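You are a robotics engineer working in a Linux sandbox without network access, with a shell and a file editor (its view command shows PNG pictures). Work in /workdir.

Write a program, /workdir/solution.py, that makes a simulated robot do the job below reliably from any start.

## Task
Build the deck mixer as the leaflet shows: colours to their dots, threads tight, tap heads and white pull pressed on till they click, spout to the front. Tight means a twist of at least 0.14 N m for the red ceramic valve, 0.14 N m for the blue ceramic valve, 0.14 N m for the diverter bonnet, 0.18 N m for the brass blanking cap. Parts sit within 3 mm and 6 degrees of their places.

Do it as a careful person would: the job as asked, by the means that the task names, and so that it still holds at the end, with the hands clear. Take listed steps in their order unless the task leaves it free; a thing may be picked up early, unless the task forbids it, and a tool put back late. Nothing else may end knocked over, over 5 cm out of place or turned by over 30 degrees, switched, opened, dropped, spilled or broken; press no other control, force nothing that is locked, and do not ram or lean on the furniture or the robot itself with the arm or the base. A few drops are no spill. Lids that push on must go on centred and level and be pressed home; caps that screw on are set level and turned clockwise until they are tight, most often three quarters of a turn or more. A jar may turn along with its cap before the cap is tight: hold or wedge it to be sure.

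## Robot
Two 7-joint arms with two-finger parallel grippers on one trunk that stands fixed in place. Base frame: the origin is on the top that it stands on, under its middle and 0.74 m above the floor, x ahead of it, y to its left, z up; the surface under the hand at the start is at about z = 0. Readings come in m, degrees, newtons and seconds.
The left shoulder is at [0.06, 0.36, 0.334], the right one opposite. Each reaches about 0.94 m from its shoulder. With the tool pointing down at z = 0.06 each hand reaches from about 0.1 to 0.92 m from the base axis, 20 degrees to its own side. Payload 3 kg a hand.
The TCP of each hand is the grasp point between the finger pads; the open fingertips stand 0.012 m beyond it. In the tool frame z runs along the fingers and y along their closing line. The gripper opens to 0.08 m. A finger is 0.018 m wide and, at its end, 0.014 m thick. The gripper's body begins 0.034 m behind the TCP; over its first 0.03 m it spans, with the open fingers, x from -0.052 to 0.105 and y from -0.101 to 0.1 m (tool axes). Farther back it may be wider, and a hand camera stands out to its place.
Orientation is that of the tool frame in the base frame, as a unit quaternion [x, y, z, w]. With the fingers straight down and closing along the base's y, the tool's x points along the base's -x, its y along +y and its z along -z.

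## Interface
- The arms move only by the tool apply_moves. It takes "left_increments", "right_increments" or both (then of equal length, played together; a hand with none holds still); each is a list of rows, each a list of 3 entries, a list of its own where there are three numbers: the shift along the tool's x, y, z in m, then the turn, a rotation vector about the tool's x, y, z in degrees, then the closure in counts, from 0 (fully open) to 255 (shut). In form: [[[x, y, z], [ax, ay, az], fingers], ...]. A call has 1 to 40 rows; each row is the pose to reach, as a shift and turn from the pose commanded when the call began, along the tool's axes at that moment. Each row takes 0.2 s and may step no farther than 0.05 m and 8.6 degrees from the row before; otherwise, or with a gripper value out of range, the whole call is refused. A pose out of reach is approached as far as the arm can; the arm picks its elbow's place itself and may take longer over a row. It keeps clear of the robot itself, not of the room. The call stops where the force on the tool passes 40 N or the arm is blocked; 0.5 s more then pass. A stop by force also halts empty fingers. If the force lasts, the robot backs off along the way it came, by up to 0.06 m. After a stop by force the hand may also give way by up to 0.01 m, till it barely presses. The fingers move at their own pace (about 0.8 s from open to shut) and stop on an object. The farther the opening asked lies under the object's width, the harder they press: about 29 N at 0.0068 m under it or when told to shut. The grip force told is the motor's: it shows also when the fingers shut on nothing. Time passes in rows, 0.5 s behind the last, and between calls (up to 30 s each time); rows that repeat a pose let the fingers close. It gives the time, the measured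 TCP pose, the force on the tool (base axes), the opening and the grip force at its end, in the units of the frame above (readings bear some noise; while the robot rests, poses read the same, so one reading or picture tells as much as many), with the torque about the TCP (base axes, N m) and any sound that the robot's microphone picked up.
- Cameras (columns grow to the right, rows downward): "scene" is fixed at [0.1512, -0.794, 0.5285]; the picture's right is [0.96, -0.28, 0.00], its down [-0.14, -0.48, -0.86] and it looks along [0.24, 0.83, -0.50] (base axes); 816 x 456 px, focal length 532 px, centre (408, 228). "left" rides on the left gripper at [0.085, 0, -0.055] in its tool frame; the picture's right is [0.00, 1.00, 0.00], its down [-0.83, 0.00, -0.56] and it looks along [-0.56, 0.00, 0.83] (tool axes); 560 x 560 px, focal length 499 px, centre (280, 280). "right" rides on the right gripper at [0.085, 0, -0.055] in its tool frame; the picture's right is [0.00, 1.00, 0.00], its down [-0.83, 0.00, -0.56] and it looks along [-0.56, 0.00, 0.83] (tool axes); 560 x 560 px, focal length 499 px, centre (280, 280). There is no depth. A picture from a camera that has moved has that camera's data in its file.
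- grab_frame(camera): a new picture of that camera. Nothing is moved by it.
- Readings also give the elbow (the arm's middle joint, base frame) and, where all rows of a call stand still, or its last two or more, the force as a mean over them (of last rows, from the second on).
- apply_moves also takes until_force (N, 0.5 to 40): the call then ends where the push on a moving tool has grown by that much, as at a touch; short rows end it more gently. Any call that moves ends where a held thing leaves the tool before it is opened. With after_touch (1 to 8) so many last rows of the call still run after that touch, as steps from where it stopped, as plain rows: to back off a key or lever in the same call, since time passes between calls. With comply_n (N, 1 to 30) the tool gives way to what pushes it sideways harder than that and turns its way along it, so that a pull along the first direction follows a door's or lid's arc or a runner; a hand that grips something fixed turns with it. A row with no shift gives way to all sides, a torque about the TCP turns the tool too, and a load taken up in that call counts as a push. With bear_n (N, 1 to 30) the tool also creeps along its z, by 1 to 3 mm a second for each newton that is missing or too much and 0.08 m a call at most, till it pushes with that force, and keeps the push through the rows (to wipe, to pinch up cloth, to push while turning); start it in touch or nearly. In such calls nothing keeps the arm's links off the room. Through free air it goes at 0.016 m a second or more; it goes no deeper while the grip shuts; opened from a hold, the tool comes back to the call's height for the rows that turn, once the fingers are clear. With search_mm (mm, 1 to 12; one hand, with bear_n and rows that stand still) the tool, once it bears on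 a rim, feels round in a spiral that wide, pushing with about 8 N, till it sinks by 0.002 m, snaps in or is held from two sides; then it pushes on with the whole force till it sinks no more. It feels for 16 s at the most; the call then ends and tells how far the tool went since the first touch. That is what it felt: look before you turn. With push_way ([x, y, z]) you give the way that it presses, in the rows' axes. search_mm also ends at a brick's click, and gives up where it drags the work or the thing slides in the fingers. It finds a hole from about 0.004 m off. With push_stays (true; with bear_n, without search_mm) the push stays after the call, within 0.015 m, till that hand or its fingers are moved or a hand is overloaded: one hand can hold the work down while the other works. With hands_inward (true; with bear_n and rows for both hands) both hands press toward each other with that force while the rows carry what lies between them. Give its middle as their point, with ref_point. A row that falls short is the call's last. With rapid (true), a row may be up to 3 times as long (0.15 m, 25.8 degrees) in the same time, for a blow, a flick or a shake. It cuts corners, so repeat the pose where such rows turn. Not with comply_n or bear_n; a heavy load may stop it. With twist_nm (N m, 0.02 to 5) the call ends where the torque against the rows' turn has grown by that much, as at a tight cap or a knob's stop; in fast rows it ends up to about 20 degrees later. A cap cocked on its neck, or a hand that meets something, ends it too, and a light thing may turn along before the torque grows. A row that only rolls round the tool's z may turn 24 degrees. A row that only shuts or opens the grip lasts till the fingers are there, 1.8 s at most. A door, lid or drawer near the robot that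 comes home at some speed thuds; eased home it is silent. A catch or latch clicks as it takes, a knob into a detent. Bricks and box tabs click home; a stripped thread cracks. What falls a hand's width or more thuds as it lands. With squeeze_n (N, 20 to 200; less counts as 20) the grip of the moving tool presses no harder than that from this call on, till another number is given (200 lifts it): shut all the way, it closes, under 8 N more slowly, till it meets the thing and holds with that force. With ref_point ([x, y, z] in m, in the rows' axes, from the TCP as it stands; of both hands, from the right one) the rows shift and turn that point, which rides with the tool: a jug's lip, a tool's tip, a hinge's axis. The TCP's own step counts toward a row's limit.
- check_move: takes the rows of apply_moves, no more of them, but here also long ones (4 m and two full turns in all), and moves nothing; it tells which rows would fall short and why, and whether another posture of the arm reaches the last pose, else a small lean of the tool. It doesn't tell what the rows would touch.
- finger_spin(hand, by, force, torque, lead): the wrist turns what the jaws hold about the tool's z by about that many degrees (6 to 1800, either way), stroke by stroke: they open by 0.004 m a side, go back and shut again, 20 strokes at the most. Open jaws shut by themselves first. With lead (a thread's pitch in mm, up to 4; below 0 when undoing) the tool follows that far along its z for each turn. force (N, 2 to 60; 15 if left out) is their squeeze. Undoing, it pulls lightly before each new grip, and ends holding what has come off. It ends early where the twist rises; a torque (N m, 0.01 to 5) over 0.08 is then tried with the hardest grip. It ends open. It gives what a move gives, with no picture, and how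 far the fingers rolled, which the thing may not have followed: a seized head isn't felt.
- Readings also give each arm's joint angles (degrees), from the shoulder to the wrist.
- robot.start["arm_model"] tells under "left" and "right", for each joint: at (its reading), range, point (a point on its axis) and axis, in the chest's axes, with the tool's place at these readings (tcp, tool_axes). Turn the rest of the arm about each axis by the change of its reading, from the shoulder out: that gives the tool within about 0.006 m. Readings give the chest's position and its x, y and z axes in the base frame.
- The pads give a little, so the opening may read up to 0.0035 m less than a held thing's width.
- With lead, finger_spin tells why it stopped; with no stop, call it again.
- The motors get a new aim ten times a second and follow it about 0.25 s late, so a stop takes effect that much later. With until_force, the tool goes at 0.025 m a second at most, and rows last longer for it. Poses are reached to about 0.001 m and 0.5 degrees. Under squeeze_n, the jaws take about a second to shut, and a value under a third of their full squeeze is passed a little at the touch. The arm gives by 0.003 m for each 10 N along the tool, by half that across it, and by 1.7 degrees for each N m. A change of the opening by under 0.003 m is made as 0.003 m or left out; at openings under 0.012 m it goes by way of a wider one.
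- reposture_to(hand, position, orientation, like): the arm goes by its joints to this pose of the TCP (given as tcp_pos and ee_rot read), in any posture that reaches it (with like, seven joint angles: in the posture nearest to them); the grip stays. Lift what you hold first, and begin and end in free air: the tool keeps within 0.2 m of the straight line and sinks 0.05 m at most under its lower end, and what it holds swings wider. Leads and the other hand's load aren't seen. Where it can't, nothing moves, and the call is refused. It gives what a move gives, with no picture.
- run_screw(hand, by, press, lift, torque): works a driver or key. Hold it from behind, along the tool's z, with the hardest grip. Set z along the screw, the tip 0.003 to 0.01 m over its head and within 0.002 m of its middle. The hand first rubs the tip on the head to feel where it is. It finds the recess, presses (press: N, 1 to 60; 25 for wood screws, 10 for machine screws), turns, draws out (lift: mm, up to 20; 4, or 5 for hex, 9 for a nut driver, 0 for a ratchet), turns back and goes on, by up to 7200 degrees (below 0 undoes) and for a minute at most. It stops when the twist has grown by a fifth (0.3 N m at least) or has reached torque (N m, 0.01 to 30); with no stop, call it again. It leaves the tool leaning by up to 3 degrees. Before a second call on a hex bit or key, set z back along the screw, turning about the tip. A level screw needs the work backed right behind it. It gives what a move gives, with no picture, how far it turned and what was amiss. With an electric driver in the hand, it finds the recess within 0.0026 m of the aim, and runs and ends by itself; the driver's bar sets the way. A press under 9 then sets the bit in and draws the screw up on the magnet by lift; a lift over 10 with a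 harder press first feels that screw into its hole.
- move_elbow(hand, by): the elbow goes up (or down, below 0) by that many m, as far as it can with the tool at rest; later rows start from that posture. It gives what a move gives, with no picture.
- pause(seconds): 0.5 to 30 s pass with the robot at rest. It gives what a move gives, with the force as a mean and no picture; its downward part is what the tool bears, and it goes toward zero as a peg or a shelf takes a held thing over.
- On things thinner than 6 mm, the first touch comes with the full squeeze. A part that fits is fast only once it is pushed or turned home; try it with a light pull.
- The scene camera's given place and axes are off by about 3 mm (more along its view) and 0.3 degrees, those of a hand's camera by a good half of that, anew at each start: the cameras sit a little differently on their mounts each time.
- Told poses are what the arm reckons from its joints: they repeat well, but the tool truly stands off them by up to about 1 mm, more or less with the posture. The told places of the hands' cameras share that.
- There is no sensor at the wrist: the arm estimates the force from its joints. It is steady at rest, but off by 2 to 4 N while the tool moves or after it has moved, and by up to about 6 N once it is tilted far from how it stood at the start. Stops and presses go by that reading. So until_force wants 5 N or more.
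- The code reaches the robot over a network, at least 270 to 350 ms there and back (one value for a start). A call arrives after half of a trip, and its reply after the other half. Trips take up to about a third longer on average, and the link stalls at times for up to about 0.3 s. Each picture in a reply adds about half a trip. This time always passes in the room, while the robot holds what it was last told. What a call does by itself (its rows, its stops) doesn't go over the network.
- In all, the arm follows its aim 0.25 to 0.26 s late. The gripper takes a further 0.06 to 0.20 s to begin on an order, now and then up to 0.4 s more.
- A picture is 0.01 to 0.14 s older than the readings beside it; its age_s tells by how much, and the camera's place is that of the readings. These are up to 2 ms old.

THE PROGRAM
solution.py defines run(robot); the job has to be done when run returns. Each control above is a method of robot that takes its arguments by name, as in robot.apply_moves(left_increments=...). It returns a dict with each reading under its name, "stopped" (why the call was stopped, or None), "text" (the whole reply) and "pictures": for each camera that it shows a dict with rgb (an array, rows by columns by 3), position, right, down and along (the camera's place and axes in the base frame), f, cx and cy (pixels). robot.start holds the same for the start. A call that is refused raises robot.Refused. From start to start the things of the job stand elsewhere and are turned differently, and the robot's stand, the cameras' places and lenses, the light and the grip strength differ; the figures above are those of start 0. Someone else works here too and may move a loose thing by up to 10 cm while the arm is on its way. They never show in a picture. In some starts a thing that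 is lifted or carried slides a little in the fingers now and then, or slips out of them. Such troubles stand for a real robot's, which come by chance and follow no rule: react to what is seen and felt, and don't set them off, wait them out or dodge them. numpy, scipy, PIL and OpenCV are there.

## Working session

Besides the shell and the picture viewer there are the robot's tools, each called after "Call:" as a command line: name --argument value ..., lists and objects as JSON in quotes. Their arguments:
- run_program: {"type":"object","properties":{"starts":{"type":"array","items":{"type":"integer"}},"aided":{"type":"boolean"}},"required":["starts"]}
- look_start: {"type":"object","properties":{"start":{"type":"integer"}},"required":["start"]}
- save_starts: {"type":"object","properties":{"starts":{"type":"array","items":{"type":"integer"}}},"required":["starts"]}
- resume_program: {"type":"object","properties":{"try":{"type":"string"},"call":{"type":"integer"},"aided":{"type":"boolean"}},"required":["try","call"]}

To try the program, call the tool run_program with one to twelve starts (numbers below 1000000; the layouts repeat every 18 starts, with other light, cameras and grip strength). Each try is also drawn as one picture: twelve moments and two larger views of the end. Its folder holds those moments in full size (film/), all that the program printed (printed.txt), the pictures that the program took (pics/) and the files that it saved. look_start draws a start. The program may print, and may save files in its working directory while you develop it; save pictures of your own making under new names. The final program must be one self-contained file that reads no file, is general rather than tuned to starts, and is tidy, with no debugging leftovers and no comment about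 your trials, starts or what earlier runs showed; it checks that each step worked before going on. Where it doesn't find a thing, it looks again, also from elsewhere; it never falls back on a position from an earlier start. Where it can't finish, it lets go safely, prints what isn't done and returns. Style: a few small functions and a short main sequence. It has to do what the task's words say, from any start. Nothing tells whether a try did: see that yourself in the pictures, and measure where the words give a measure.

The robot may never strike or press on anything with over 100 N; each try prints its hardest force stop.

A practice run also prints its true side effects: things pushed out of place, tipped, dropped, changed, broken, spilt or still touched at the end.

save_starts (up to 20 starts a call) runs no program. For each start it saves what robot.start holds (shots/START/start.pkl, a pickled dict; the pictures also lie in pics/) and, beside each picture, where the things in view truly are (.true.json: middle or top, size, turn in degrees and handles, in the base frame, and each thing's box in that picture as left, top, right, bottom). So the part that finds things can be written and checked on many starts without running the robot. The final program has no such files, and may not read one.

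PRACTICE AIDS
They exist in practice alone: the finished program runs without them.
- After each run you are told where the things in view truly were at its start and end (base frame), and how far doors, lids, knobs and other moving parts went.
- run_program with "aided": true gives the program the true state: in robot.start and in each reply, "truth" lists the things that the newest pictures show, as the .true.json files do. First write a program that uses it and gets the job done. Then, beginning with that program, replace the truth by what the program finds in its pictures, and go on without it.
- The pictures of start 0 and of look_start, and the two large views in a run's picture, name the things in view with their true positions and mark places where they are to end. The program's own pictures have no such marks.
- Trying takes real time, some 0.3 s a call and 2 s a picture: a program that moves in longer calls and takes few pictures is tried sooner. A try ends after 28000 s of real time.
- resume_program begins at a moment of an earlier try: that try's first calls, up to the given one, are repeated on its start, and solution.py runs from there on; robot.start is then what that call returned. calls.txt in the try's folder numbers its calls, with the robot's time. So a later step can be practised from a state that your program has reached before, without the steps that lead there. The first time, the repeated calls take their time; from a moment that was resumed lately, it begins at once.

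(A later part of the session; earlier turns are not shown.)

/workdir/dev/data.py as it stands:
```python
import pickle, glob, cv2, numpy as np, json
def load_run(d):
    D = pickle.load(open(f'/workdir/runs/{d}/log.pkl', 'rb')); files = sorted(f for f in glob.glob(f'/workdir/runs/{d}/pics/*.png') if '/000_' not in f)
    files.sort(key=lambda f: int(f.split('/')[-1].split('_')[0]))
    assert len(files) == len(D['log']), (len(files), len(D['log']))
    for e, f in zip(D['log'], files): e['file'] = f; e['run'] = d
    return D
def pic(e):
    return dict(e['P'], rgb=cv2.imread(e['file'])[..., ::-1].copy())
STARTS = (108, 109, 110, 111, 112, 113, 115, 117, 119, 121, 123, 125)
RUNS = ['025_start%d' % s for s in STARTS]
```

```bash
cd /workdir; cat src/e_find.py src/f_plan.py
```

```text
# ------------------------------------------------------------------ finding things

PITCH = 0.002
PLAN = np.stack(np.meshgrid(np.arange(-0.03, 0.66, PITCH), np.arange(-0.7, 0.7, PITCH), 0, indexing='ij'), -1)[:, :, 0]
BARE, MAT = len(MATERIALS), len(MATERIALS) + 1
ROBOT_FEET = [np.r_[ring(r, 0, 16), ring(0.06, 0.2, 16)] + (x, y, 0) for x, y, r in ((0.04, 0.36, 0.095), (0.04, -0.36, 0.095))]
ROBOT_FEET += [np.r_[ring(0.038, 0, 16), ring(0.038, 0.06, 16), ring(0.04, 0.1, 16) - (0.1, 0, 0)] + (0.035, 0, 0)]
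PLANAR = np.array([1, 1, 0, 0, 0, 0.2])


def overhead(views, channel, height):
    """A plan of the bench: the evidence at this height, as a mean over the views that see each place."""
    points = PLAN + UP * height
    count = sum(view.clear[view.cells(points)] for view in views)
    return sum(view.odds(points, channel) for view in views) / np.maximum(count, 1)


def disc(diameter):
    return cv2.getStructuringElement(cv2.MORPH_ELLIPSE, (int(diameter / PITCH) | 1,) * 2)


def largest_patch(mask):
    labels, stats = cv2.connectedComponentsWithStats(cv2.morphologyEx(np.uint8(mask), cv2.MORPH_OPEN, disc(0.01)))[1:3]
    if len(stats) < 2:
        raise Trouble('the mat or the mixer body is not in view')
    return PLAN[labels == 1 + stats[1:, cv2.CC_STAT_AREA].argmax()]


def best_views(views, point, count=4):
    """The views that have the point in plain sight, the most central first."""
    around = point + ring(0.012, 0, 4)
    return sorted((view for view in views if view.clear[view.cells(around)].all()),
                  key=lambda view: angle(point - view.eye, view.axes[2]))[:count]


def fit_outline(views, outlines, p, R):
    """The pose on the bench at which these straight edges lie on the pictures' edges."""
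    points, tangents = map(np.concatenate, zip(*(along_lines(corners, 0.003) for corners in outlines)))
    for spread in (8, 3):
        shift, spin, _ = snap([sight(view, p + points @ R.T, tangents @ R.T) for view in views], np.eye(3), spread * PLANAR)
        p, R = shift + spin @ p, spin @ R
    return p, R


def find_mat(views):
    box = cv2.boxPoints(cv2.minAreaRect(np.float32(largest_patch(overhead(views, MAT, MAT_TOP) > 0)[:, :2])))
    short, long = sorted((box[1] - box[0], box[2] - box[1]), key=np.linalg.norm)
    if np.abs([np.linalg.norm(short), np.linalg.norm(long)] - 2 * MAT_HALF).max() > 0.03:
        raise Trouble('the mat is not wholly in view')
    corners = np.array([(1, 1, 1), (1, -1, 1), (-1, -1, 1), (-1, 1, 1), (1, 1, 1)]) * [*MAT_HALF, MAT_TOP]
    return fit_outline(views, [corners], np.r_[box.mean(0), 0], turn(UP, heading(short * np.sign(short[0]))))


def body_by_colours(views, bench, p, R):
    """A score, and the pose near this one at which the body and its fitted parts match the pictures' colours best."""
    skin = np.concatenate([part.skin for part in FEATURES + bench.fitted] + [painted(DECK_TOP - UP * MM, 'chrome')])
    return search(views, skin, DECK_MIDDLE, p, R, np.array([8, 8, 0, 0, 0, 3]))


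def body_by_edges(views, bench, p, R, spreads, others=()):
    """The share of the body's edges that the pictures show, and the pose near this one at which they do."""
    for spread in spreads:
        parts, hiding = ([part.carried_by(p, R) for part in group] for group in (FEATURES + bench.fitted, others))
        shift, spin, met = fit_edges(views, parts, np.eye(3), spread, hiding)
        p, R = shift + spin @ p, spin @ R
    return met, p, R


def find_body(views, bench):
    blob = largest_patch((overhead(views, MAT, DECK * MM) < 0.3) & (bench.mat_depth(PLAN) > 0.02))
    yaw, views = heading(np.linalg.svd(blob - blob.mean(0), full_matrices=False)[2][0]), best_views(views, blob.mean(0), 6)
    _, p, R = max((body_by_colours(views, bench, blob.mean(0) - R @ DECK_MIDDLE, R)
                   for R in (turn(UP, yaw - 90), turn(UP, yaw + 90))), key=first)
    met, p, R = body_by_edges(views, bench, p, R, [2 * PLANAR])
    if met < 0.3:
        raise Trouble('the mixer body is not in view')
    return p, R


def find_leaflet(views, bench):
    """The leaflet's lower edge; it leans somewhere behind the mat."""
    skin, (centre, R) = painted(LEAFLET, 'paper'), bench.mat
    places = centre + lattice(np.arange(0.14, 0.3, 0.02), np.arange(-0.3, 0.31, 0.03), [0]) @ R.T
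    places = places[np.argsort(np.linalg.norm(places - places.mean(0), axis=1))]
    p = places[match(views, skin, places, np.tile(R, (len(places), 1, 1))).argmax()]
    edge_and_frame = [np.array([(1, -side), (foot, -side), (foot, side), (1, side)]) @ SHEET for foot, side in ((0, 1), (0.04, 0.95))]
    return fit_outline(views, edge_and_frame, *search(views, skin, np.zeros(3), p, R, 15 * PLANAR)[1:])


def disregard_fixtures(views, bench):
    leaflet = bench.leaflet[0] + np.r_[LEAFLET[::7], LEAFLET[::7] * [1.3, 1, 0]] @ bench.leaflet[1].T
    deck = np.r_[DECK_TOP[::3], DECK_TOP[::3] * [1, 1, 0.2]]
    body = [bench.body[0] + piece @ bench.body[1].T for piece in (deck[deck[:, 0] < 0.033], deck[deck[:, 0] > 0.03])]
    for view in views:
        for points in [leaflet] + body + ROBOT_FEET:
            view.disregard(points)
        for part in bench.assembly:
            view.disregard(part.points, keep=())


def small_things(views, bench):
    """Places on and near the mat where something no wider than a part stands out from the ground."""
    filled = np.max([-overhead(views, BARE, height) for height in (0.008, 0.018, 0.028, 0.04)], 0)
    filled = cv2.GaussianBlur(filled, (0, 0), 2)
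    small = cv2.GaussianBlur(cv2.morphologyEx(filled, cv2.MORPH_TOPHAT, disc(0.07)), (0, 0), 2)
    peaks = (small >= cv2.dilate(small, disc(0.036))) & (small > 0.65)
    places = PLAN[peaks][np.argsort(-small[peaks])]
    near_mat = (np.abs((places - bench.mat[0]) @ bench.mat[1])[:, :2] < MAT_HALF + (0.18, 0.22)).all(1)
    return places[near_mat][:45]


def dropped(bench, kind, p, R):
    """The poses, lowered till they touch the ground, and a loss that favours those that lie low."""
    points = p[:, None] + kind.hull @ np.swapaxes(R, 1, 2)
    p = p + UP * (bench.ground(points) - points[..., 2]).max(1, keepdims=True)
    return p, R, 15 * (p[:, 2] + R[:, 2, 2] * kind.height / 2)


def stood(bench, kind, p, R):
    """The poses of a part that stands on one of its ends; over the mat's edge it tips toward the table."""
    middle, way_up = p + R[:, :, 2] * kind.height / 2, np.sign(R[0, 2, 2])
    base = kind.corners[kind.corners[:, 1] == (0 if way_up > 0 else kind.height), 0].max()
    depth = bench.mat_depth(middle)
    inward = unit(np.stack([bench.mat_depth(middle + step) - depth for step in np.eye(3) * MM], 1))
    tilt = np.arcsin(np.minimum(MAT_TOP / (base + np.abs(depth)), 0.6))
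    tilt *= (depth < 0) & (depth + tilt * kind.height / 2 > -base)
    R = Rotation.from_rotvec(np.cross(inward, UP) * tilt[:, None]).as_matrix() @ np.diag([1, way_up, way_up])
    return dropped(bench, kind, middle - R[:, :, 2] * kind.height / 2, R)[0], R, 0


def settled(views, bench, part):
    """A score, and the part where it rests and matches the pictures best; it scores more if it stands, and stands free."""
    kind, standing = part.kind, min(part.tilt, 180 - part.tilt) < 40
    rest = stood if standing and kind is not SPOUT else dropped
    score, *pose = search(views, kind.stored, UP * kind.height / 2, part.foot, part.axes,
                          np.array([3, 3, 0, 10 * (not standing), 10 * (not standing), 12]), lambda p, R: rest(bench, kind, p, R))
    part = Part(kind, *pose)
    around = part.middle + ring(np.hypot(kind.radius, kind.height / 2) + 0.012, 0, 40)
    crowding = np.mean([view.odds(around, BARE) for view in views]) / -4
    return score * np.interp(crowding, [0.2, 0.45], [1, 0]) * (1 + 0.1 * (part.tilt < 40)), part


def attitudes(kind):
    """The ways in which a part may rest: standing, upside down, or lying in any direction."""
    round_about = [turn(UP, yaw) for yaw in range(0, 360, 30)]
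    if kind is SPOUT:
        return [R @ SPOUT.LEAN for R in round_about]
    return [np.eye(3), turn([1, 0, 0], 180)][:1 + (kind not in (SEAL, CHECK))] + [R @ turn([0, 1, 0], 90) for R in round_about]


def candidates(views, bench, place, kinds):
    """What may rest at about this place: (score, part) for the likely kinds and attitudes, the best first."""
    shifts = lattice(*[[0, -4, 4, -8, 8, -12, 12]] * 2, [0]) * MM
    views, rough = best_views(views, place + UP * 0.015), []
    for kind in kinds if views else ():
        tried = []
        for R in attitudes(kind):
            p, Rs = place + shifts - R[:, 2] * kind.height / 2, np.tile(R, (len(shifts), 1, 1))
            p[:, 2] = dropped(bench, kind, p[:1], Rs[:1])[0][0, 2]
            scores = match(views[:3], kind.stored, p, Rs)
            tried.append((scores.max(), Part(kind, p[scores.argmax()], R)))
        rough += tried[:1] + sorted(tried[1:], key=first, reverse=True)[:2]
    least = max([150] + [0.65 * score for score, _ in rough])
    return sorted((settled(views, bench, part) for score, part in rough if score > least), key=first, reverse=True)


def sharpened(views, bench, part):
    """The share of the part's edges that close pictures show, and the part where they show it."""
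    flat = min(part.tilt, 180 - part.tilt) < 1 and abs(bench.mat_depth(part.middle) + 0.002) > part.kind.radius + 0.003
    parts = [part] + [Part(HOLDER, part.foot, np.eye(3))] * (part.kind is SPOUT)
    spread = (2.5, 2.5, 0, 0, 0, 0) if flat or part.kind is SPOUT else (2, 2, 0.8, 6, 6, 6)
    *motion, met = fit_edges(views, parts, np.eye(3), spread)
    return met, part.carried_by(*motion)


def swivelled(views, spout):
    """The spout, turned about its foot to where the pictures show its arch."""
    arch = SPOUT.skin[SPOUT.skin[:, 0] < -0.02]
    return Part(SPOUT, *search(views, arch, np.zeros(3), spout.foot, spout.axes, np.array([0, 0, 0, 0, 0, 5]))[1:])


def seen_closely(views, bench, part):
    """The part as close pictures show it, where it was expected or near there; None if they do not."""
    disregard_fixtures(views, bench)
    met, best = sharpened(views, bench, part)
    for _, other in candidates(views, bench, part.middle * [1, 1, 0], [part.kind]) if part.kind is not SPOUT else ():
        other_met, other = sharpened(views, bench, other)
        if other_met > met + 0.08:
            met, best = other_met, other
    if met > 0.33:
        return swivelled(views, best) if part.kind is SPOUT else best


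def find_parts(views, bench, wanted):
    """The wanted kinds' parts, as far as they are seen; the best matches claim their kinds and places first."""
    disregard_fixtures(views, bench)
    kinds = [kind for kind in KINDS if kind in wanted]
    found, parts = [pair for place in small_things(views, bench) for pair in candidates(views, bench, place, kinds)], []
    fixed = cKDTree(np.r_[bench.body[0] + DECK_TOP @ bench.body[1].T, bench.leaflet[0] + LEAFLET @ bench.leaflet[1].T][:, :2])
    for score, part in sorted(found, key=first, reverse=True):
        apart = fixed.query(part.middle[:2])[0] > 0.005 and all(
            np.linalg.norm((part.middle - other.middle)[:2]) > 0.8 * (part.kind.radius + other.kind.radius) for other in parts)
        if apart and sum(other.kind is part.kind for other in parts) < wanted.count(part.kind):
            parts.append(part)
    return parts


def relocate_body(views, bench, others=()):
    """Corrects the body's place by close pictures, which takes up the error of the arm's present posture too."""
    p, R, narrow, wide = bench.body[0] * [1, 1, 0], bench.body[1], (2, 2, 0.7, 0, 0, 0.5), (5, 5, 0, 0, 0, 4)
    fits = [body_by_edges(views, bench, p, R, spreads, others) for spreads in ([narrow], [wide, narrow])]
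    if max(map(first, fits)) < 0.55:
        fits.append(body_by_edges(views, bench, *body_by_colours(views, bench, p, R)[1:], [wide, narrow], others))
    met, p, R = max(fits, key=first)
    if met > 0.42:
        bench.body = p, R
    return met > 0.42


def in_fingers(view, held):
    """Where the picture shows the held part in the tool's frame; it may have slid or swung. None if it is not there."""
    view.held, fits = [], []
    for slide, swing in lattice((0, 0.004), (0, 1)):
        part = held.carried_by(view.p - UP * slide, view.R)
        *motion, met = fit_edges([view], [part], view.R, (1.5, 0.7, 3, swing, 3 * swing, 0))
        fits.append((met - 0.04 * swing, part.carried_by(*motion)))
    met, part = max(fits, key=first)
    view.held = [part]
    return part.seen_from(view.p, view.R) if met > 0.3 else None


def colour_share(views, part, others):
    """How much of the part's visible skin has the right colour in the pictures."""
    skin, hits = part.skin[::5], []
    for view in views:
        seen = skin[view.sees(skin[:, :3], others + [part])]
        hits += list(view.odds(seen[:, :3], seen[:, 3].astype(int)) > 0.5)
    return np.sum(hits) / max(len(hits), 20)


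def on_site(views, bench, step):
    """The step's part as the pictures show it on its site, in the body's frame; None if they do not."""
    axes, fits = SPOUT.LEAN if step.kind is SPOUT else np.eye(3), []
    if not relocate_body(views, bench, [Part(step.kind, np.r_[step.site, step.rest] * MM, axes)]):
        return None
    for height in {step.seat, *(step.rest + rise for rise in (0, 5, 10, 16))}:
        part = Part(step.kind, np.r_[step.site, height] * MM, axes).carried_by(*bench.body)
        *motion, met = fit_edges(views, [part], np.eye(3), (0.6, 0.6, 2, 1.5, 1.5, 0), bench.assembly)
        part = part.carried_by(*motion)
        if part.foot[2] > (step.seat - 3) * MM:
            fits.append((met + colour_share(views, part, bench.assembly), met, part))
    fits = [(met, part) for sureness, met, part in fits if sureness > 1.25]
    if fits:
        part = max(fits, key=first)[1]
        return (swivelled(views, part) if step.kind is SPOUT else part).seen_from(*bench.body)


# ------------------------------------------------------------------ choosing grasps

HOVER = 0.06  # the hand looks from this far back along its fingers before it closes in
REGRASP = 300  # what it costs to have to put a part down and take it anew
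# A pose for an arm to work in: it closes in from `back` with this opening and load, and then may roll by `sweep`.
Option = namedtuple('Option', 'cost arm p R opening back load sweep', defaults=(HOVER, (), 0))
# The arm travels to `posture`; from there it goes straight through the poses of `way`, the last being the hover.
Plan = namedtuple('Plan', 'cost option posture way')


def near(bench, p):
    return bench.points[np.linalg.norm(bench.points - p, axis=1) < 0.35]


def way_in(bench, option, posture):
    """A roomy posture from which a straight line leads to the hover pose, and that line; or None."""
    arm, R = option.arm, option.R
    hover = option.p - R[:, 2] * option.back
    shoulder = min((a.chain.point[0] for a in (arm, arm.other)), key=lambda s: np.linalg.norm(s - hover))
    away, boxes = heading(hover - shoulder), hand_boxes(option.opening, option.load)
    for swerve, rise in ((0, 0.6), (-40, 0.6), (40, 0.6), (0, 1.5), (-75, 0.6), (75, 0.6)):
        q, direction = posture[None], turn(UP, away + swerve) @ unit(np.array([1, 0, rise]))
        for p in hover + np.arange(0, 0.25, 0.015)[:, None] * direction:
            q, good = arm.chain.solve(p, R, q)
            gap = arm.link_clearance(q, PARKED)[0]
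            if not good[0] or gap < 0 or hand_clearance(p, R, boxes, near(bench, p))[0] < 0.004:
                break
            if gap >= ROOMY:
                return q[0], [(p, R), (hover, R)]


def cheapest(bench, options):
    """A plan for the best option that keeps clear of everything, or None."""
    best, gaps = Plan(np.inf, None, None, None), {}
    for option in sorted(options, key=lambda option: option.cost):
        cost, arm, p, R, opening, back, load, sweep = option
        if cost + 10 > best.cost:
            break
        poses = [(p, R @ turn(UP, roll)) for roll in np.arange(sweep, 0, -10)]
        poses += [(p - R[:, 2] * back * k, R) for k in (0, 0.1, 0.25, 0.5, 1)]
        key = (p.tobytes(), R.tobytes(), back, sweep)
        if key not in gaps:
            gaps[key] = hand_clearance(*zip(*poses), hand_boxes(opening, load), near(bench, p)).min()
        cost += np.interp(gaps[key], [0.002, 0.006, 0.012], [150, 30, 0])
        if gaps[key] > 0.002 and cost + 10 < best.cost:
            for strain, posture in arm.postures(poses[:-4:5] + poses[-1:])[:2]:
                entry = way_in(bench, option, posture) if cost + strain < best.cost else None
                if entry:
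                    best = Plan(cost + strain, option, *entry)
    return best if best.option else None


def headroom(bench, p, R, opening):
    """How far the fingers, and the rest of the hand, are above the ground."""
    corners = hand_floor(p, R, hand_boxes(opening))[0]
    height = corners[:, 2] - MAT_TOP * (bench.mat_depth(corners) > -0.012)
    return np.array([height[len(HAND_BOXES):].min(), height[:len(HAND_BOXES)].min()])


def stands_flat(bench, part):
    return part.tilt < 5 and abs(bench.mat_depth(part.foot)) > part.kind.base + 0.001


def standing_grasps(bench, part, fine):
    """Grasps as (cost, p, R, opening); those without cost hold the part ready to be fitted."""
    kind, opening, inverted = part.kind, 2 * part.kind.radius + (0.012 if fine else 0.014), part.tilt > 90
    foot, axis = (part.foot + part.axis * kind.height, -part.axis) if inverted else (part.foot, part.axis)
    pitches = range(-45, 40, 5) if fine else (0, -12, 12, -22, 22, -32, 32, -42)
    for yaw, pitch in lattice(range(-180, 180, 5 if fine else 15), pitches):
        R, p = tool(yaw, pitch), foot + axis * (kind.grip - FINGERTIP) + UP * FINGERTIP
        tipping = 1000 * abs(R[:, 1] @ axis)  # jaws that close across a lean can flip the part
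        if pitch == 0 and stands_flat(bench, part):
            yield 0, p, R, opening
        elif not inverted:
            yield REGRASP + angle(R[:, 2], -axis) + tipping, p, R, opening
        elif abs(pitch) > 20:  # so that it can be laid on its side
            yield 3 * REGRASP - 3 * abs(pitch) + tipping, p, R, opening


def lying_grasps(part, fine):
    """Grasps across a lying part, leaning so far toward its top that it can be stood up; or others, just to move it."""
    kind = part.kind
    skews = range(-36, 37, 6) if fine else range(-24, 25, 12)
    for quarter, skew, pitch in lattice((0, 90, 180, 270), skews, range(-48, 37, 6)):
        R = tool(heading(part.axis) + quarter + skew, pitch)
        slack = 0.014 + 0.02 * np.sin(np.radians(abs(skew)))
        askew = angle(R[:, 2], -part.axis) - (40 if quarter == 0 else 48)  # what no lean of the hand makes up for
        if quarter % 180 == 0 and askew < 16 and skew == 0:
            yield REGRASP + 6 * max(askew, 0), part.foot + part.axis * kind.side_grip, R, 2 * kind.radius + slack
        elif pitch % 12 == 0 and quarter % 180 == 0:
            yield 2 * REGRASP + 3 * abs(skew) + abs(pitch), part.foot + part.axis * kind.side_grip, R, 2 * kind.radius + slack
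        elif pitch % 12 == 0:
            yield 2 * REGRASP + 3 * abs(skew) + abs(pitch) + 60, part.middle, R, kind.height + slack + 0.004


def grasp_options(bench, part, fitting_costs, fine=False, limit=np.inf):
    """The arms' options for taking the part; an arm that cannot fit it will have to put it down for the other."""
    if part.kind is SPOUT:
        grasps = [(0, part.foot + part.axes @ [-0.005, 0, SPOUT.grip], part.axes @ tool(yaw), 0.04) for yaw in (180, 0)]
    else:
        grasps = lying_grasps(part, fine) if part.lies else standing_grasps(bench, part, fine)
    for cost, p, R, opening in (grasp for grasp in grasps if grasp[0] < limit):
        fingers, rest = headroom(bench, p, R, opening)
        rise = max(0, 0.0015 - fingers)
        if rest + rise > 0.004:
            for arm, fitting in fitting_costs.items():
                for back, extra in ((HOVER, 0), (0.036, 40)) if fitting < limit else ():
                    yield Option((cost or fitting) + extra + 3000 * rise * (not part.lies), arm, p + UP * rise, R, opening, back)
```

```bash
cd /workdir; cat src/g_work.py
```

```text
# ------------------------------------------------------------------ looking

VANTAGES = [(0.34, 0.0), (0.3, -0.07), (0.33, 0.06)]  # where the cameras sweep over the bench: x, and a shift in y


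def look(arm):
    return View(arm.call('grab_frame', camera=arm.hand)['pictures'][arm.hand], arm)


def examine(arm, find, thorough=False):
    """What `find` makes of the hand's picture; if it finds nothing, or to be thorough, with pictures from either side."""
    p, R, views = arm.p, arm.R, [look(arm)]
    found = None if thorough else find(views)
    if found:
        return found
    for shift in (-0.05 * R[:, 1], 0.05 * R[:, 1]):
        if arm.can_shift(shift):
            arm.move(p + shift, R, speed=0.1, settle=2)
            views.append(look(arm))
            arm.move(p, R, speed=0.1, settle=2)
    return find(views)


def sweep(bench):
    """Pictures of the whole bench from above, each time from other places. They also calibrate the cameras."""
    (x, shift), views = VANTAGES[bench.sweeps % len(VANTAGES)], []
    bench.sweeps += 1
    for arm, ys in zip(bench.arms, ((0.45, 0.31, 0.17, 0.03), (-0.11, -0.25, -0.39, -0.53))):
        poses = [(np.array([x, y + shift, 0.42]) - tool(0, pitch) @ CAMERA_PLACE, tool(0, pitch))
                 for pitch, way in ((-22, 1), (-50, -1)) for y in ys[::way]]
        if not any(arm.go(posture) for _, posture in arm.postures(poses[::-1])[:2]):
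            raise Trouble('no clear way to look at the bench')
        arm.set_opening(0.08)
        arm.stay(3)
        for pose in poses:
            arm.move(*pose, settle=2)
            views.append(look(arm))
        arm.camera_shift = arm.camera_shift + np.median([camera_error(view) for view in views[-len(poses):]], 0)
        arm.mat_tone = mat_tone(views[-len(poses):])
    return views


def survey(bench):
    """Finds the mat, the body, the leaflet and the parts that are still to be fitted; looks again if any is missing."""
    wanted = [step.kind for step in STEPS[len(bench.fitted):]]
    for _ in range(2):
        views = sweep(bench)
        bench.mat = find_mat(views)
        bench.body = find_body(views, bench)
        bench.leaflet = find_leaflet(views, bench)
        bench.loose = find_parts(views, bench, wanted)
        bench.holder = next((part.foot for part in bench.loose if part.kind is SPOUT), bench.holder)
        bench.update()
        if len(bench.loose) == len(wanted):
            break


def check_grip(arm, view):
    """Makes sure that the fingers still hold their part, and notes where it lies in them."""
    held = arm.held if arm.held.kind is SPOUT else in_fingers(view, arm.held)
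    if not held or arm.opening < 0.003:
        raise Trouble(f'the {arm.held.kind.name} is not in the fingers as it should be')
    arm.held = held


def check_body(arm, others=(), thorough=False):
    if not examine(arm, lambda views: relocate_body(views, arm.bench, others), thorough):
        raise Trouble('the mixer body is not where it was')


# ------------------------------------------------------------------ handling parts

SQUEEZE = 30
SHY = 0.005  # planned poses stop this far over a surface; the rest of the way is felt


def reach(bench, options, taking=None):
    """Brings an arm to the hover pose of the best option that it truly reaches, and returns that option; or None."""
    options = list(options)
    for _ in range(4):
        bench.update(without=taking)
        plan = cheapest(bench, options)
        bench.update()
        if plan is None:
            break
        option, arm = plan.option, plan.option.arm
        if arm.go(plan.posture) and arm.reaches(plan.way + [(option.p, option.R)]):
            if not arm.held:
                arm.set_opening(option.opening)
            arm.move(*plan.way[-1], speed=0.1, settle=3)
            arm.way_out = plan.way[::-1]
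            return option
        options = [o for o in options if o.arm is not arm or np.trace(o.R.T @ option.R) < 2.85]


def must(option, what):
    if option is None:
        raise Trouble(f'no arm has a clear way to {what}')
    return option


def close_in(arm, p, R, back=HOVER):
    """Goes from the hover pose along the fingers to this pose, slowly at the end. Returns by how much it fell short."""
    arm.way_out[0] = (p - R[:, 2] * back, R)
    arm.move(p - R[:, 2] * 0.034, R, speed=0.06)
    arm.move(p, R, speed=0.025, settle=1, until_force=10)
    return np.linalg.norm(arm.p - p)


def back_off(arm):
    arm.move(*arm.way_out[0], speed=0.08, settle=2)


def let_go(arm, slack=0.008):
    arm.held = None
    arm.set_opening(arm.opening + slack)
    arm.stay(3)


def squared(held):
    """The part as the flat pads leave it: centred between them, and along them or across them."""
    axis = unit(held.axis * ([0, 1, 0] if abs(held.axis[1]) > 0.7 else [1, 0, 1]))
    return Part(held.kind, held.middle * [1, 0, 1] - axis * held.kind.height / 2, swing(held.axis, axis) @ held.axes)


def take(bench, part, costs):
    """Picks a loose part up and returns the arm; or None, if a close look shows that it needs another grasp."""
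    kind = part.kind
    option = must(reach(bench, grasp_options(bench, part, costs), part)
                  or reach(bench, grasp_options(bench, part, costs, fine=True), part), 'the ' + kind.name)
    arm, tricky = option.arm, part.tilt > 1 or angle(option.R[:, 2], -UP) > 15
    seen = examine(arm, lambda views: seen_closely(views, bench, part), tricky)
    if not seen:
        raise Trouble(f'the {kind.name} is not where it was')
    bench.loose[bench.loose.index(part)] = seen
    pointer = 0 if kind is SPOUT else 2
    spin = turn(UP, (heading(seen.axes[:, pointer]) - heading(part.axes[:, pointer])) * (part.lies or kind is SPOUT))
    p, R = seen.middle + spin @ (option.p - part.middle), spin @ option.R
    bench.update(without=seen)
    gap = hand_clearance(p, R, hand_boxes(option.opening), near(bench, p))[0]
    if np.linalg.norm(p - option.p) > 0.012 or angle(seen.axis, part.axis) > 15 or gap < 0.001:
        return None
    if close_in(arm, p, R, option.back) > 0.003:
        raise Trouble(f'the fingers met something on their way to the {kind.name}')
    arm.shut(SQUEEZE)
    arm.held = squared(seen.seen_from(arm.p, arm.R))
    bench.loose.remove(seen)
    back_off(arm)
    check_grip(arm, look(arm))
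    return arm


def free_spots(bench):
    """Flat places on the bench, far from other things and handy for both arms; the best come first."""
    spots = lattice(np.arange(0.2, 0.5, 0.015), np.arange(-0.36, 0.361, 0.015), [0.0])
    room = np.minimum(cKDTree(bench.points[:, :2]).query(spots[:, :2])[0], np.abs(bench.mat_depth(spots)) + 0.02)
    spots[:, 2] = bench.ground(spots)
    chosen = []
    for i in np.argsort(0.05 * np.linalg.norm(spots - [0.36, 0, 0], axis=1) - np.minimum(room, 0.075)):
        if room[i] > 0.038 and all(np.linalg.norm(spots[i] - other) > 0.06 for other in chosen):
            chosen.append(spots[i])
    return chosen[:10]


def next_grasp_cost(bench, part, costs):
    """What it would cost to take the part so that it is a step nearer to being fitted."""
    plan = cheapest(bench, grasp_options(bench, part, costs, limit=REGRASP * (1 + part.lies)))
    return plan.cost if plan else 4 * REGRASP


def resting_options(arm, costs, level):
    """Poses that set the held part down on a free spot, upright or level, where it can well be taken anew."""
    bench, held, opening, ahead = arm.bench, arm.held, arm.opening + 0.012, {}
    tilts = {pitch: abs(held.carried_by(0, tool(0, pitch)).tilt - 90 * level) for pitch in range(-60, 46, 3)}
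    pitches = [pitch for pitch, tilt in tilts.items() if tilt < (25 if level else 20)]
    for spot in free_spots(bench):
        for yaw, pitch in lattice(range(-180, 180, 30), pitches):
            R = tool(yaw, pitch)
            part = held.carried_by(0, R)
            p = spot - (part.middle if level else part.foot) * [1, 1, 0] - UP * part.points[:, 2].min()
            if min(headroom(bench, p, R, opening) - np.array([0.001, 0.004])) > 0:
                key = (*spot, yaw * level)
                if key not in ahead:
                    axis = unit(part.axis * [1, 1, 0]) if level else UP
                    foot = spot + level * (UP * held.kind.radius - axis * held.kind.height / 2)
                    ahead[key] = next_grasp_cost(bench, Part(held.kind, foot, frame(axis)), costs)
                yield Option(8 * tilts[pitch] + ahead[key], arm, p + UP * SHY, R, opening, HOVER, arm.load)


def put_down(arm, costs):
    """Sets the held part down where it can be taken anew: upright if the hand can lean that far."""
    bench = arm.bench
    bench.update()
    option = must(reach(bench, resting_options(arm, costs, False)) or reach(bench, resting_options(arm, costs, True)),
                  'a free spot')
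    arm.move(option.p + UP * 0.008, option.R, speed=0.05)
    arm.move(option.p - UP * 0.008, option.R, speed=0.008, until_force=6)
    part = arm.held.carried_by(arm.p, arm.R)
    axis = unit(part.axis * [1, 1, 0]) if part.lies else UP
    part = Part(part.kind, part.middle - axis * part.kind.height / 2, frame(axis))
    part.foot[2] += bench.ground(part.middle) - part.points[:, 2].min()
    bench.loose.append(part)
    let_go(arm, 0.012)
    back_off(arm)


# ------------------------------------------------------------------ fitting parts

def fitting_options(arm, held, foot):
    """Poses that hold the part upright with its foot at this place."""
    upright, yaws = swing(held.axis, -UP), range(-180, 180, 15)
    if held.kind is SPOUT:
        yaws = [heading(arm.bench.body[1][:, 0]) - heading(tool(0) @ upright @ held.axes[:, 0])]
    for yaw in yaws:
        R = tool(yaw) @ upright
        yield Option(abs(yaw) / 10, arm, foot - R @ held.foot + UP * SHY, R, held.kind.width + 0.008)


def release_point(bench, step, held):
    """Where the held part's foot is let go: on its rest, or as near to that as the fingers can follow."""
    return bench.on_body(step.site, max(step.rest, step.rim + 1 + (FINGERTIP - held.foot[2]) / MM))


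def site_options(arm, step):
    """Poses at the step's site, as if the arm brought the part there."""
    held = Part(step.kind, UP * step.kind.grip, tool(180 * (step.kind is SPOUT)))
    return list(fitting_options(arm, held, release_point(arm.bench, step, held)))


def fitting_costs(bench, step):
    """What it would cost each arm to fit the step's part; at REGRASP it had better leave that to the other arm."""
    plans = [cheapest(bench, site_options(arm, step)) for arm in bench.arms]
    costs = [plan.cost if plan else 1000 for plan in plans]
    return {arm: min(REGRASP, 1 + 2.5 * (cost - min(costs))) for arm, cost in zip(bench.arms, costs)}


def fetch(bench, step):
    """Has an arm hold the step's part ready to be fitted; it is put down and taken anew as often as that needs."""
    bench.update()
    costs = fitting_costs(bench, step)
    for _ in range(7):
        parts = [part for part in bench.loose if part.kind is step.kind]
        if not parts:
            raise Trouble(f'no {step.kind.name} is to be seen')
        arm = take(bench, min(parts, key=lambda part: np.linalg.norm(part.foot - bench.on_body(step.site))), costs)
        if arm and (step.kind is SPOUT or angle(arm.held.axis, -UP) < 6 and costs[arm] < REGRASP):
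            return arm
        if arm:
            put_down(arm, costs)
    raise Trouble(f'the {step.kind.name} cannot be got upright into the fingers')


def insert(arm, step):
    """Lowers the held part into its place; where it catches on an edge, the hand feels for the way in or aims anew."""
    bench = arm.bench
    option = must(reach(bench, fitting_options(arm, arm.held, release_point(bench, step, arm.held))), 'the mixer body')
    for _ in range(3):
        check_grip(arm, look(arm))
        check_body(arm, thorough=step.kind is SPOUT)
        foot = release_point(bench, step, arm.held)
        option = max(fitting_options(arm, arm.held, foot), key=lambda o: np.trace(o.R.T @ option.R))
        p, R, travel = option.p - UP * SHY, option.R, bench.on_body(step.site, step.top)[2] - foot[2]
        arm.way_out[0] = (option.p + UP * HOVER, R)
        arm.move(*arm.way_out[0])
        arm.move(p + UP * (travel + 0.005), R, speed=0.04, settle=2, until_force=12)
        arm.move(p - UP * 0.001, R, speed=0.008, until_force=8)
        if arm.p[2] - p[2] > 0.0025:
            arm.stay(5, bear_n=8, search_mm=3)
        if arm.p[2] - p[2] < (play(step) - 0.5) * MM:
            return
        back_off(arm)
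    raise Trouble(f'the {step.kind.name} does not go in')


def play(step):
    """How many mm too high the step's part may seem to be; the spout's shiny collar is hard to gauge."""
    return 7 if step.kind is SPOUT else 3


def inspect(arm, step):
    """Books the step's part as the hovering hand sees it: fitted, if it has come to rest in its place, or else loose again."""
    bench = arm.bench
    part = examine(arm, lambda views: on_site(views, bench, step), step.kind is SPOUT)
    if part:
        square = part.tilt < 8 and (step.kind is not SPOUT or abs(heading(part.axes[:, 0])) < 5)
        if square and part.foot[2] < (step.rest + play(step)) * MM or step.kind is SEAL:
            bench.fitted.append(Part(step.kind, np.r_[np.array(step.site) * MM, part.foot[2]], np.eye(3)))
        else:
            bench.loose.append(part.carried_by(*bench.body))
    return part


def place(bench, step):
    """Puts the step's part in its place, and sees that it sits there."""
    count = len(bench.fitted)
    for _ in range(3):
        arm = fetch(bench, step)
        insert(arm, step)
        let_go(arm)
        back_off(arm)
        if not inspect(arm, step):
            raise Trouble(f'the {step.kind.name} is not to be seen in its place')
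        if len(bench.fitted) > count:
            return
    raise Trouble(f'the {step.kind.name} does not settle in its place')


def rolled_from(start, now):
    """By how many degrees a tool that points down has turned clockwise."""
    return (heading(start[:, 0]) - heading(now[:, 0]) + 90) % 360 - 90


def twist_borne(arm, opening):
    """Leans on the thread by a few degrees and lets go. Returns the twist that it bore."""
    def twists(degrees):
        for _ in range(5):
            arm.roll(degrees, 1)
            yield arm.read('ft_torque')[2]

    loaded = np.mean(list(twists(1.5)))
    arm.set_opening(opening)
    arm.stay(3)
    return loaded - np.mean(list(twists(0)))


def screw(bench, step):
    """Turns the part clockwise, stroke by stroke, till it has twice borne more than the twist that makes it tight."""
    opening, height = 2 * step.kind.radius + 0.008, step.seat + min(step.kind.grip / MM, 20)  # a valve by its hexagon
    option = must(reach(bench, [
        Option(abs(yaw - stroke / 2) / 10 + 120 - stroke, arm, bench.on_body(step.site, height + 3), tool(yaw), opening,
               sweep=stroke + 8) for stroke in (120, 60) for yaw in range(-180, 180, 6) for arm in bench.arms]), 'the thread')
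    arm, R, stroke, rolled, proofs = option.arm, option.R, option.sweep - 8, 0, 0
    check_body(arm)
    p = bench.on_body(step.site, height)
    if close_in(arm, p, R) > 0.004:
        raise Trouble(f'the fingers met something on their way to the {step.kind.name}')
    for _ in range(45):
        arm.shut(170 * step.twist)  # a grip that slips before the thread is overstrained
        idle = arm.read('ft_torque')[2]
        stiff = arm.roll(stroke - rolled, 8, twist_nm=0.3) or arm.read('ft_torque')[2] - idle > 0.16
        rolled = (rolled_from(R, arm.R) + 4) % 60 - 4  # going back by sixths keeps the jaws on flats
        proofs += stiff and twist_borne(arm, opening) > step.twist + 0.04
        arm.set_opening(opening)
        arm.stay(2)
        arm.roll(rolled - rolled_from(R, arm.R), 16)
        if np.linalg.norm(arm.p - p) > 0.0012 or angle(arm.R[:, 2], -UP) > 0.8:
            arm.move(p, R @ turn(UP, rolled), settle=1)
        if proofs == 2:
            return arm
    raise Trouble(f'the {step.kind.name} does not get tight')


def press(bench, step):
    """Presses the part home with the fingertips, harder and harder till it clicks; a seal lightly, with one finger."""
    opening, aside, forces = (0.04, 0.026, [8]) if step.kind is SEAL else (0, 0, [12, 18, 24, 30])
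    top = max(step.rim, step.rest + step.kind.height / MM) + FINGERTIP / MM
    option = must(reach(bench, [
        Option(abs(yaw) / 10, arm, bench.on_body(step.site, top + 6) - tool(yaw)[:, 1] * aside, tool(yaw), opening)
        for yaw in range(-180, 180, 15) for arm in bench.arms]), 'the ' + step.kind.name)
    arm, R = option.arm, option.R
    check_body(arm)
    p = bench.on_body(step.site, top) - R[:, 1] * aside
    close_in(arm, p + UP * 0.004, R)
    arm.move(p - UP * 0.005, R, speed=0.008, until_force=7)
    for force in forces:
        if 'snap' not in arm.heard + arm.other.heard:
            arm.stay(8, bear_n=force)
    return arm


def drive_home(bench, step):
    """Screws or presses the part down onto its seat where it needs that, and sees that it got there."""
    if step.rest == step.seat and bench.fitted[-1].foot[2] < (step.seat + play(step)) * MM:
        return
    arm = screw(bench, step) if step.twist else press(bench, step)
    back_off(arm)
    bench.fitted.pop()
    part = inspect(arm, step)
    if not part or part.foot[2] > (step.seat + play(step)) * MM or part.tilt > 8:
        raise Trouble(f'the {step.kind.name} is not down on its seat')


# ------------------------------------------------------------------ the job

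# Heights in mm: `top` is where the part's foot may first meet something, `rim` what stops the fingers,
# `rest` where the part comes to rest when let go, and `seat` where it has to end. `twist` makes a thread tight.
Step = namedtuple('Step', 'kind site top rim rest seat twist', defaults=(0,))
STEPS = [Step(SEAL, HOT, 52, 52, 36, 36), Step(SEAL, COLD, 52, 52, 36, 36),
         Step(RED_VALVE, HOT, 52, 52, 51, 46, 0.14), Step(BLUE_VALVE, COLD, 52, 52, 51, 46, 0.14),
         Step(PISTON, DIVERTER, 54, 54, 36, 36), Step(CHECK, OUTLET, 53, 53, 36, 36),
         Step(BONNET, DIVERTER, 79, 0, 48, 44, 0.14), Step(CAP, OUTLET, 60, 0, 47.5, 43, 0.18),
         Step(SHROUD, HOT, 91, 0, 36, 36), Step(SHROUD, COLD, 91, 0, 36, 36),
         Step(RED_HEAD, HOT, 91, 0, 83, 78), Step(BLUE_HEAD, COLD, 91, 0, 83, 78), Step(PULL, DIVERTER, 79, 0, 72, 71),
         Step(SPOUT, MIDDLE, 61, 0, 36, 36)]


def free_hands(bench):
    """Backs the hands out of what they were at, and puts down whatever they still hold."""
    for arm in bench.arms:
        if not arm.held or arm.opening < 0.003:
            let_go(arm)
        if arm.way_out:
            back_off(arm)
        if arm.held:
            put_down(arm, dict.fromkeys(bench.arms, 1))


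def take_stock(bench, step):
    """After a mishap: sees whether the step's part is on its site, and if not, surveys the bench anew."""
    option = bench.leaflet and reach(bench, [option for arm in bench.arms for option in site_options(arm, step)])
    if not (option and inspect(option.arm, step)):
        survey(bench)


def carry_out(bench, number, step):
    """Does one step of the leaflet, with fresh tries after mishaps. Tells whether it is done."""
    for arm in bench.arms:
        arm.heard = ''
    for attempt in range(6):
        try:
            if attempt:
                free_hands(bench)
                del bench.fitted[number:]
            if attempt or not number:
                take_stock(bench, step)
            if len(bench.fitted) == number:
                place(bench, step)
            drive_home(bench, step)
            return True
        except Trouble as trouble:
            print(f'{step.kind.name}: {trouble}')
    return False


def stand_back(bench):
    """Frees the hands and parks the arms, as far as that can be done safely."""
    for action in [lambda: free_hands(bench)] + [lambda arm=arm: arm.travel(PARKED) for arm in bench.arms]:
        try:
            action()
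        except Trouble as trouble:
            print(f'standing back: {trouble}')


def run(robot):
    bench, readings = Bench(), dict(robot.start)
    bench.arms = [Arm(robot, hand, readings, bench) for hand in ('left', 'right')]
    for arm in bench.arms:  # up over the leaflet, and back from it
        high = arm.p * [1, 1, 0] + UP * 0.36
        arm.way_out = [(high, arm.R), (np.minimum(high, [0.46, 1, 1]), arm.R)]
    for number, step in enumerate(STEPS):
        if not carry_out(bench, number, step):
            print('Not done:', ', '.join(step.kind.name for step in STEPS[number:]))
            break
    else:
        print('The mixer is built.')
    stand_back(bench)
```

```bash
cd /workdir; cat dev/v1n.py; cat dev/trace.py; cat dev/tr.sh; ls runs/029_start131; sh dev/tr.sh runs/029_start131 150 225 200
```

```text
"""loader for logs written by dev/trace.py"""
import sys, glob, time; sys.path.insert(0, '/workdir/dev')
text = ''.join(open('/workdir/src/' + f + '.py').read() for f in 'a_geom b_parts c_arm d_view e_find f_plan g_work'.split())
exec(text.replace('#LOOKS\n', open('/workdir/dev/looks.txt').read()))
exec(open('/workdir/dev/truth.py').read().split('def make_arms')[0])
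from data import load_run, pic; import vis
np.set_printoptions(precision=2, suppress=True, linewidth=200)
def unpack(x): return x and Part(kind_of(x[0]), x[1], x[2])
class A:
    def __init__(s, e, cal=None): s.p, s.R, s.opening, s.camera_shift, s.mat_tone, s.held = e['p'], e['R'], e['opening'], (cal or e)['shift'], (cal or e)['mat_tone'], unpack(e['held'])
def view_of(e, cal=None): return View(pic(e), A(e, cal))
def bench_of(e):
    b = Bench(); b.body, b.mat, b.leaflet, b.holder = e['body'], e['mat'], e['leaflet'], e['holder']
    b.loose, b.fitted = [unpack(x) for x in e['loose']], [unpack(x) for x in e['fitted']]; b.update(); return b
def overlay(view, pts, centre=None, half=90, scale=2, gain=1.0, col=(255, 0, 255)):
    px = view.project(pts); c = (px.max(0) + px.min(0)) / 2 if centre is None else centre
    M = np.array([[scale, 0, (half - c[0]) * scale], [0, scale, (half - c[1]) * scale]], float)
    im = cv2.warpAffine(np.clip(255 * (view.rgb / 255) ** gain, 0, 255).astype(np.uint8), M, (int(2 * half * scale),) * 2, flags=cv2.INTER_CUBIC)
    for u, v in px @ M[:, :2].T + M[:, 2]: cv2.circle(im, (int(u * 16), int(v * 16)), 10, col, -1, cv2.LINE_AA, 4)
    return im
def runs(pattern): return [d.split('/')[-1] for d in sorted(glob.glob('/workdir/runs/' + pattern))]
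def sweeps(D):
    """(views, the entry that follows) for each sweep"""
    log, i = D['log'], 0
    while i < len(log):
        if 'sweep' in log[i]['tag'] and i + 16 <= len(log) and all('sweep' in e['tag'] for e in log[i:i + 16]):
            cal = {h: next((e for e in log[i + 16:] if e['hand'] == h and e['mat_tone'] is not None), None) for h in ('left', 'right')}
            yield i, [view_of(e, cal[e['hand']]) for e in log[i:i + 16]]
            i += 16
        else: i += 1
# ---- development logging only
import pickle, time, signal, sys, traceback, functools
np.set_printoptions(precision=4, suppress=True, linewidth=250)
LOG, OUT, DEPTH, STATE = [], [None], [0], {}
def say(*a):
    if OUT[0] is None: OUT[0] = open('trace.txt', 'w')
    print('  ' * DEPTH[0] + ' '.join(str(x) for x in a), file=OUT[0], flush=True)
def pack(p): return p and (p.kind.name, p.foot.copy(), p.axes.copy())
def show(x):
    if isinstance(x, Part): return '<%s foot %s mid %s tilt %.1f hd %.0f>' % (x.kind.name, (x.foot / MM).round(1), (x.middle / MM).round(1), x.tilt, heading(x.axes[:, 0 if x.kind is SPOUT else 2]))
    if isinstance(x, Arm): return x.hand
    if isinstance(x, Step): return '%s@%s' % (x.kind.name, x.site)
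    if isinstance(x, Option): return '<c%.0f %s p %s yaw %.0f lean %.0f>' % (x.cost, x.arm.hand, (x.p / MM).round(1), heading(-x.R[:, 0]), angle(x.R[:, 2], -UP))
    if isinstance(x, dict): return {show(k): show(v) for k, v in x.items()}
    if isinstance(x, (float, np.floating)): return round(float(x), 4)
    if isinstance(x, (int, bool, np.bool_, type(None), str)): return x
    if isinstance(x, list) and x and isinstance(x[0], View): return '%d views' % len(x)
    return '.'
QUIET = ('left_', 'right_', 'chest', 'clock', 'stopped', 'left joints', 'right joints')
_call = Arm.call
def call(self, control, **a):
    STATE['n'] = STATE.get('n', 0) + 1
    try: rep = _call(self, control, **a)
    except Trouble as t: say('REFUSED', t, self.q, np.round(a.get('like', 0)), self.p, a.get('position')); raise
    STATE['clock'] = self.readings['clock']
    extra = [l for l in rep['text'].split('\n') if l and not l.startswith(QUIET)]
    opts = {k: v for k, v in a.items() if k in ('until_force', 'twist_nm', 'bear_n', 'search_mm', 'squeeze_n')}
    if control != 'grab_frame' and (opts or rep['stopped'] or extra):
        say('    t%.0f' % STATE['clock'], self.hand[0], control[:5], opts, (self.p / MM).round(1), 'yaw %.1f' % heading(-self.R[:, 0]), 'F', self.read('wrist_force'), 'Tz', self.read('ft_torque')[2], 'w', self.opening, 'g', self.read('gripper_force'), (rep['stopped'] or '')[:110], ' | '.join(extra)[:200])
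    if control == 'grab_frame':
        P = dict(rep['pictures'][self.hand]); P.pop('rgb'); b = self.bench
        f, names = sys._getframe(1), []
        while f: names.append(f.f_code.co_name); f = f.f_back
        tag = '/'.join(n for n in names[::-1] if n in TRACED + ['sweep'])
        LOG.append(dict(tag=tag, P=P, hand=self.hand, p=self.p, R=self.R, opening=self.opening, q={x.hand: x.q for x in b.arms}, truth=rep.get('truth'), clock=STATE['clock'],
                        held=pack(self.held), shift=self.camera_shift.copy(), mat_tone=self.mat_tone, body=b.body, mat=b.mat, leaflet=b.leaflet, holder=b.holder,
                        loose=[pack(x) for x in b.loose], fitted=[pack(x) for x in b.fitted], step=STATE.get('step')))
        if 'sweep' not in tag:
            T = sorted((t for t in rep.get('truth') or [] if 'yaw' in t), key=lambda t: np.linalg.norm(t['centre'] - self.p - self.R[:, 2] * 0.04))
            T = [t for t in T if 'body' not in t['name']][:1] + [t for t in T if 'body' in t['name']][:1]
            say('    pic %d t%.0f' % (len(LOG) - 1, STATE['clock']), [(t['name'], (np.array(t['centre']) / MM).round(1).tolist(), t['foot_top_z'], t['yaw'], t['tilt']) for t in T])
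    return rep
Arm.call = call
TRACED = 'survey take_stock free_hands stand_back carry_out place fetch fitting_costs take put_down insert inspect drive_home screw press twist_borne reach close_in check_grip check_body seen_closely on_site in_fingers relocate_body colour_share'.split()
LEAVES = 'fitting_costs reach close_in twist_borne seen_closely in_fingers relocate_body colour_share'.split()
def traced(name):
    f = globals()[name]
    def g(*a, **k):
        t0 = time.process_time(); args = [s for s in map(show, a) if s != '.']
        if name == 'carry_out': STATE['step'] = a[1]
        if name not in LEAVES: say(name, *args, 't%.0f' % STATE.get('clock', 0))
        DEPTH[0] += 1
        try: r = f(*a, **k)
        except Trouble as t:
            DEPTH[0] -= 1; say('!!', name, 'TROUBLE', t); raise
        DEPTH[0] -= 1
        if name == 'survey':
            b = a[0]
            for n in ('mat', 'body', 'leaflet'): say('  ', n, getattr(b, n)[0] / MM, 'yaw %.2f' % heading(getattr(b, n)[1][:, 0]))
            for x in b.loose: say('  ', show(x))
            say('   cameras', [x.camera_shift / MM for x in b.arms])
        more = ['body', a[1].body[0] / MM, 'yaw %.2f' % heading(a[1].body[1][:, 0]), 'met %.2f' % STATE['met']] if name == 'relocate_body' else ['met %.2f' % STATE['met']] if name in ('colour_share',) else []
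        if name == 'reach' and r: more = [r.arm.q.round(0)]
        if name in LEAVES or r is not None: say(name, '->', show(r), *more, 'cpu %.1f' % (time.process_time() - t0))
        return r
    g.__name__ = name; globals()[name] = g
for _name in TRACED: traced(_name)
_fit_edges = fit_edges
def fit_edges(*a, **k):
    r = _fit_edges(*a, **k); STATE['met'] = r[2]
    if sys._getframe(1).f_code.co_name in ('in_fingers', 'sharpened') and STATE.get('step') is not None: say('met %.2f' % r[2])
    return r
def _alarm(*a): raise SystemExit('watchdog')
_run = run
def run(robot):
    signal.signal(signal.SIGALRM, _alarm); signal.alarm(7000)
    t0 = time.time()
    try: _run(robot)
    except BaseException: say(traceback.format_exc()); print(traceback.format_exc()[-600:])
    say('END clock', STATE.get('clock'), 'calls', STATE.get('n'), 'pics', len(LOG), 'cpu %.0f real %.0f' % (time.process_time(), time.time() - t0))
    pickle.dump(dict(model=robot.start.get('arm_model'), chest=robot.start['chest position'], log=LOG), open('log.pkl', 'wb'))
# tr.sh run from to : trace between two clock times, without the small print
awk -v a=$2 -v b=$3 '{ if (match($0, / t[0-9]+( |$)/)) t = substr($0, RSTART + 2, RLENGTH - 2) + 0; if (t >= a && t <= b) print }' runs/$1/trace.txt | grep -v -E "^ *met |colour_share|check_grip|check_body|close_in|on_site [0-9]" | sed -E "s/chrome mixer body/B/; s/ cpu [0-9.]+//; s/ apply//; s/  +/ /g; s/the commanded pose.*//" | cut -c1-${4:-210}
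calls.txt
film
film.png
log.pkl
pics
printed.txt
solution.py
trace.txtawk: fatal: cannot open file `runs/runs/029_start131/trace.txt' for reading: No such file or directory
```

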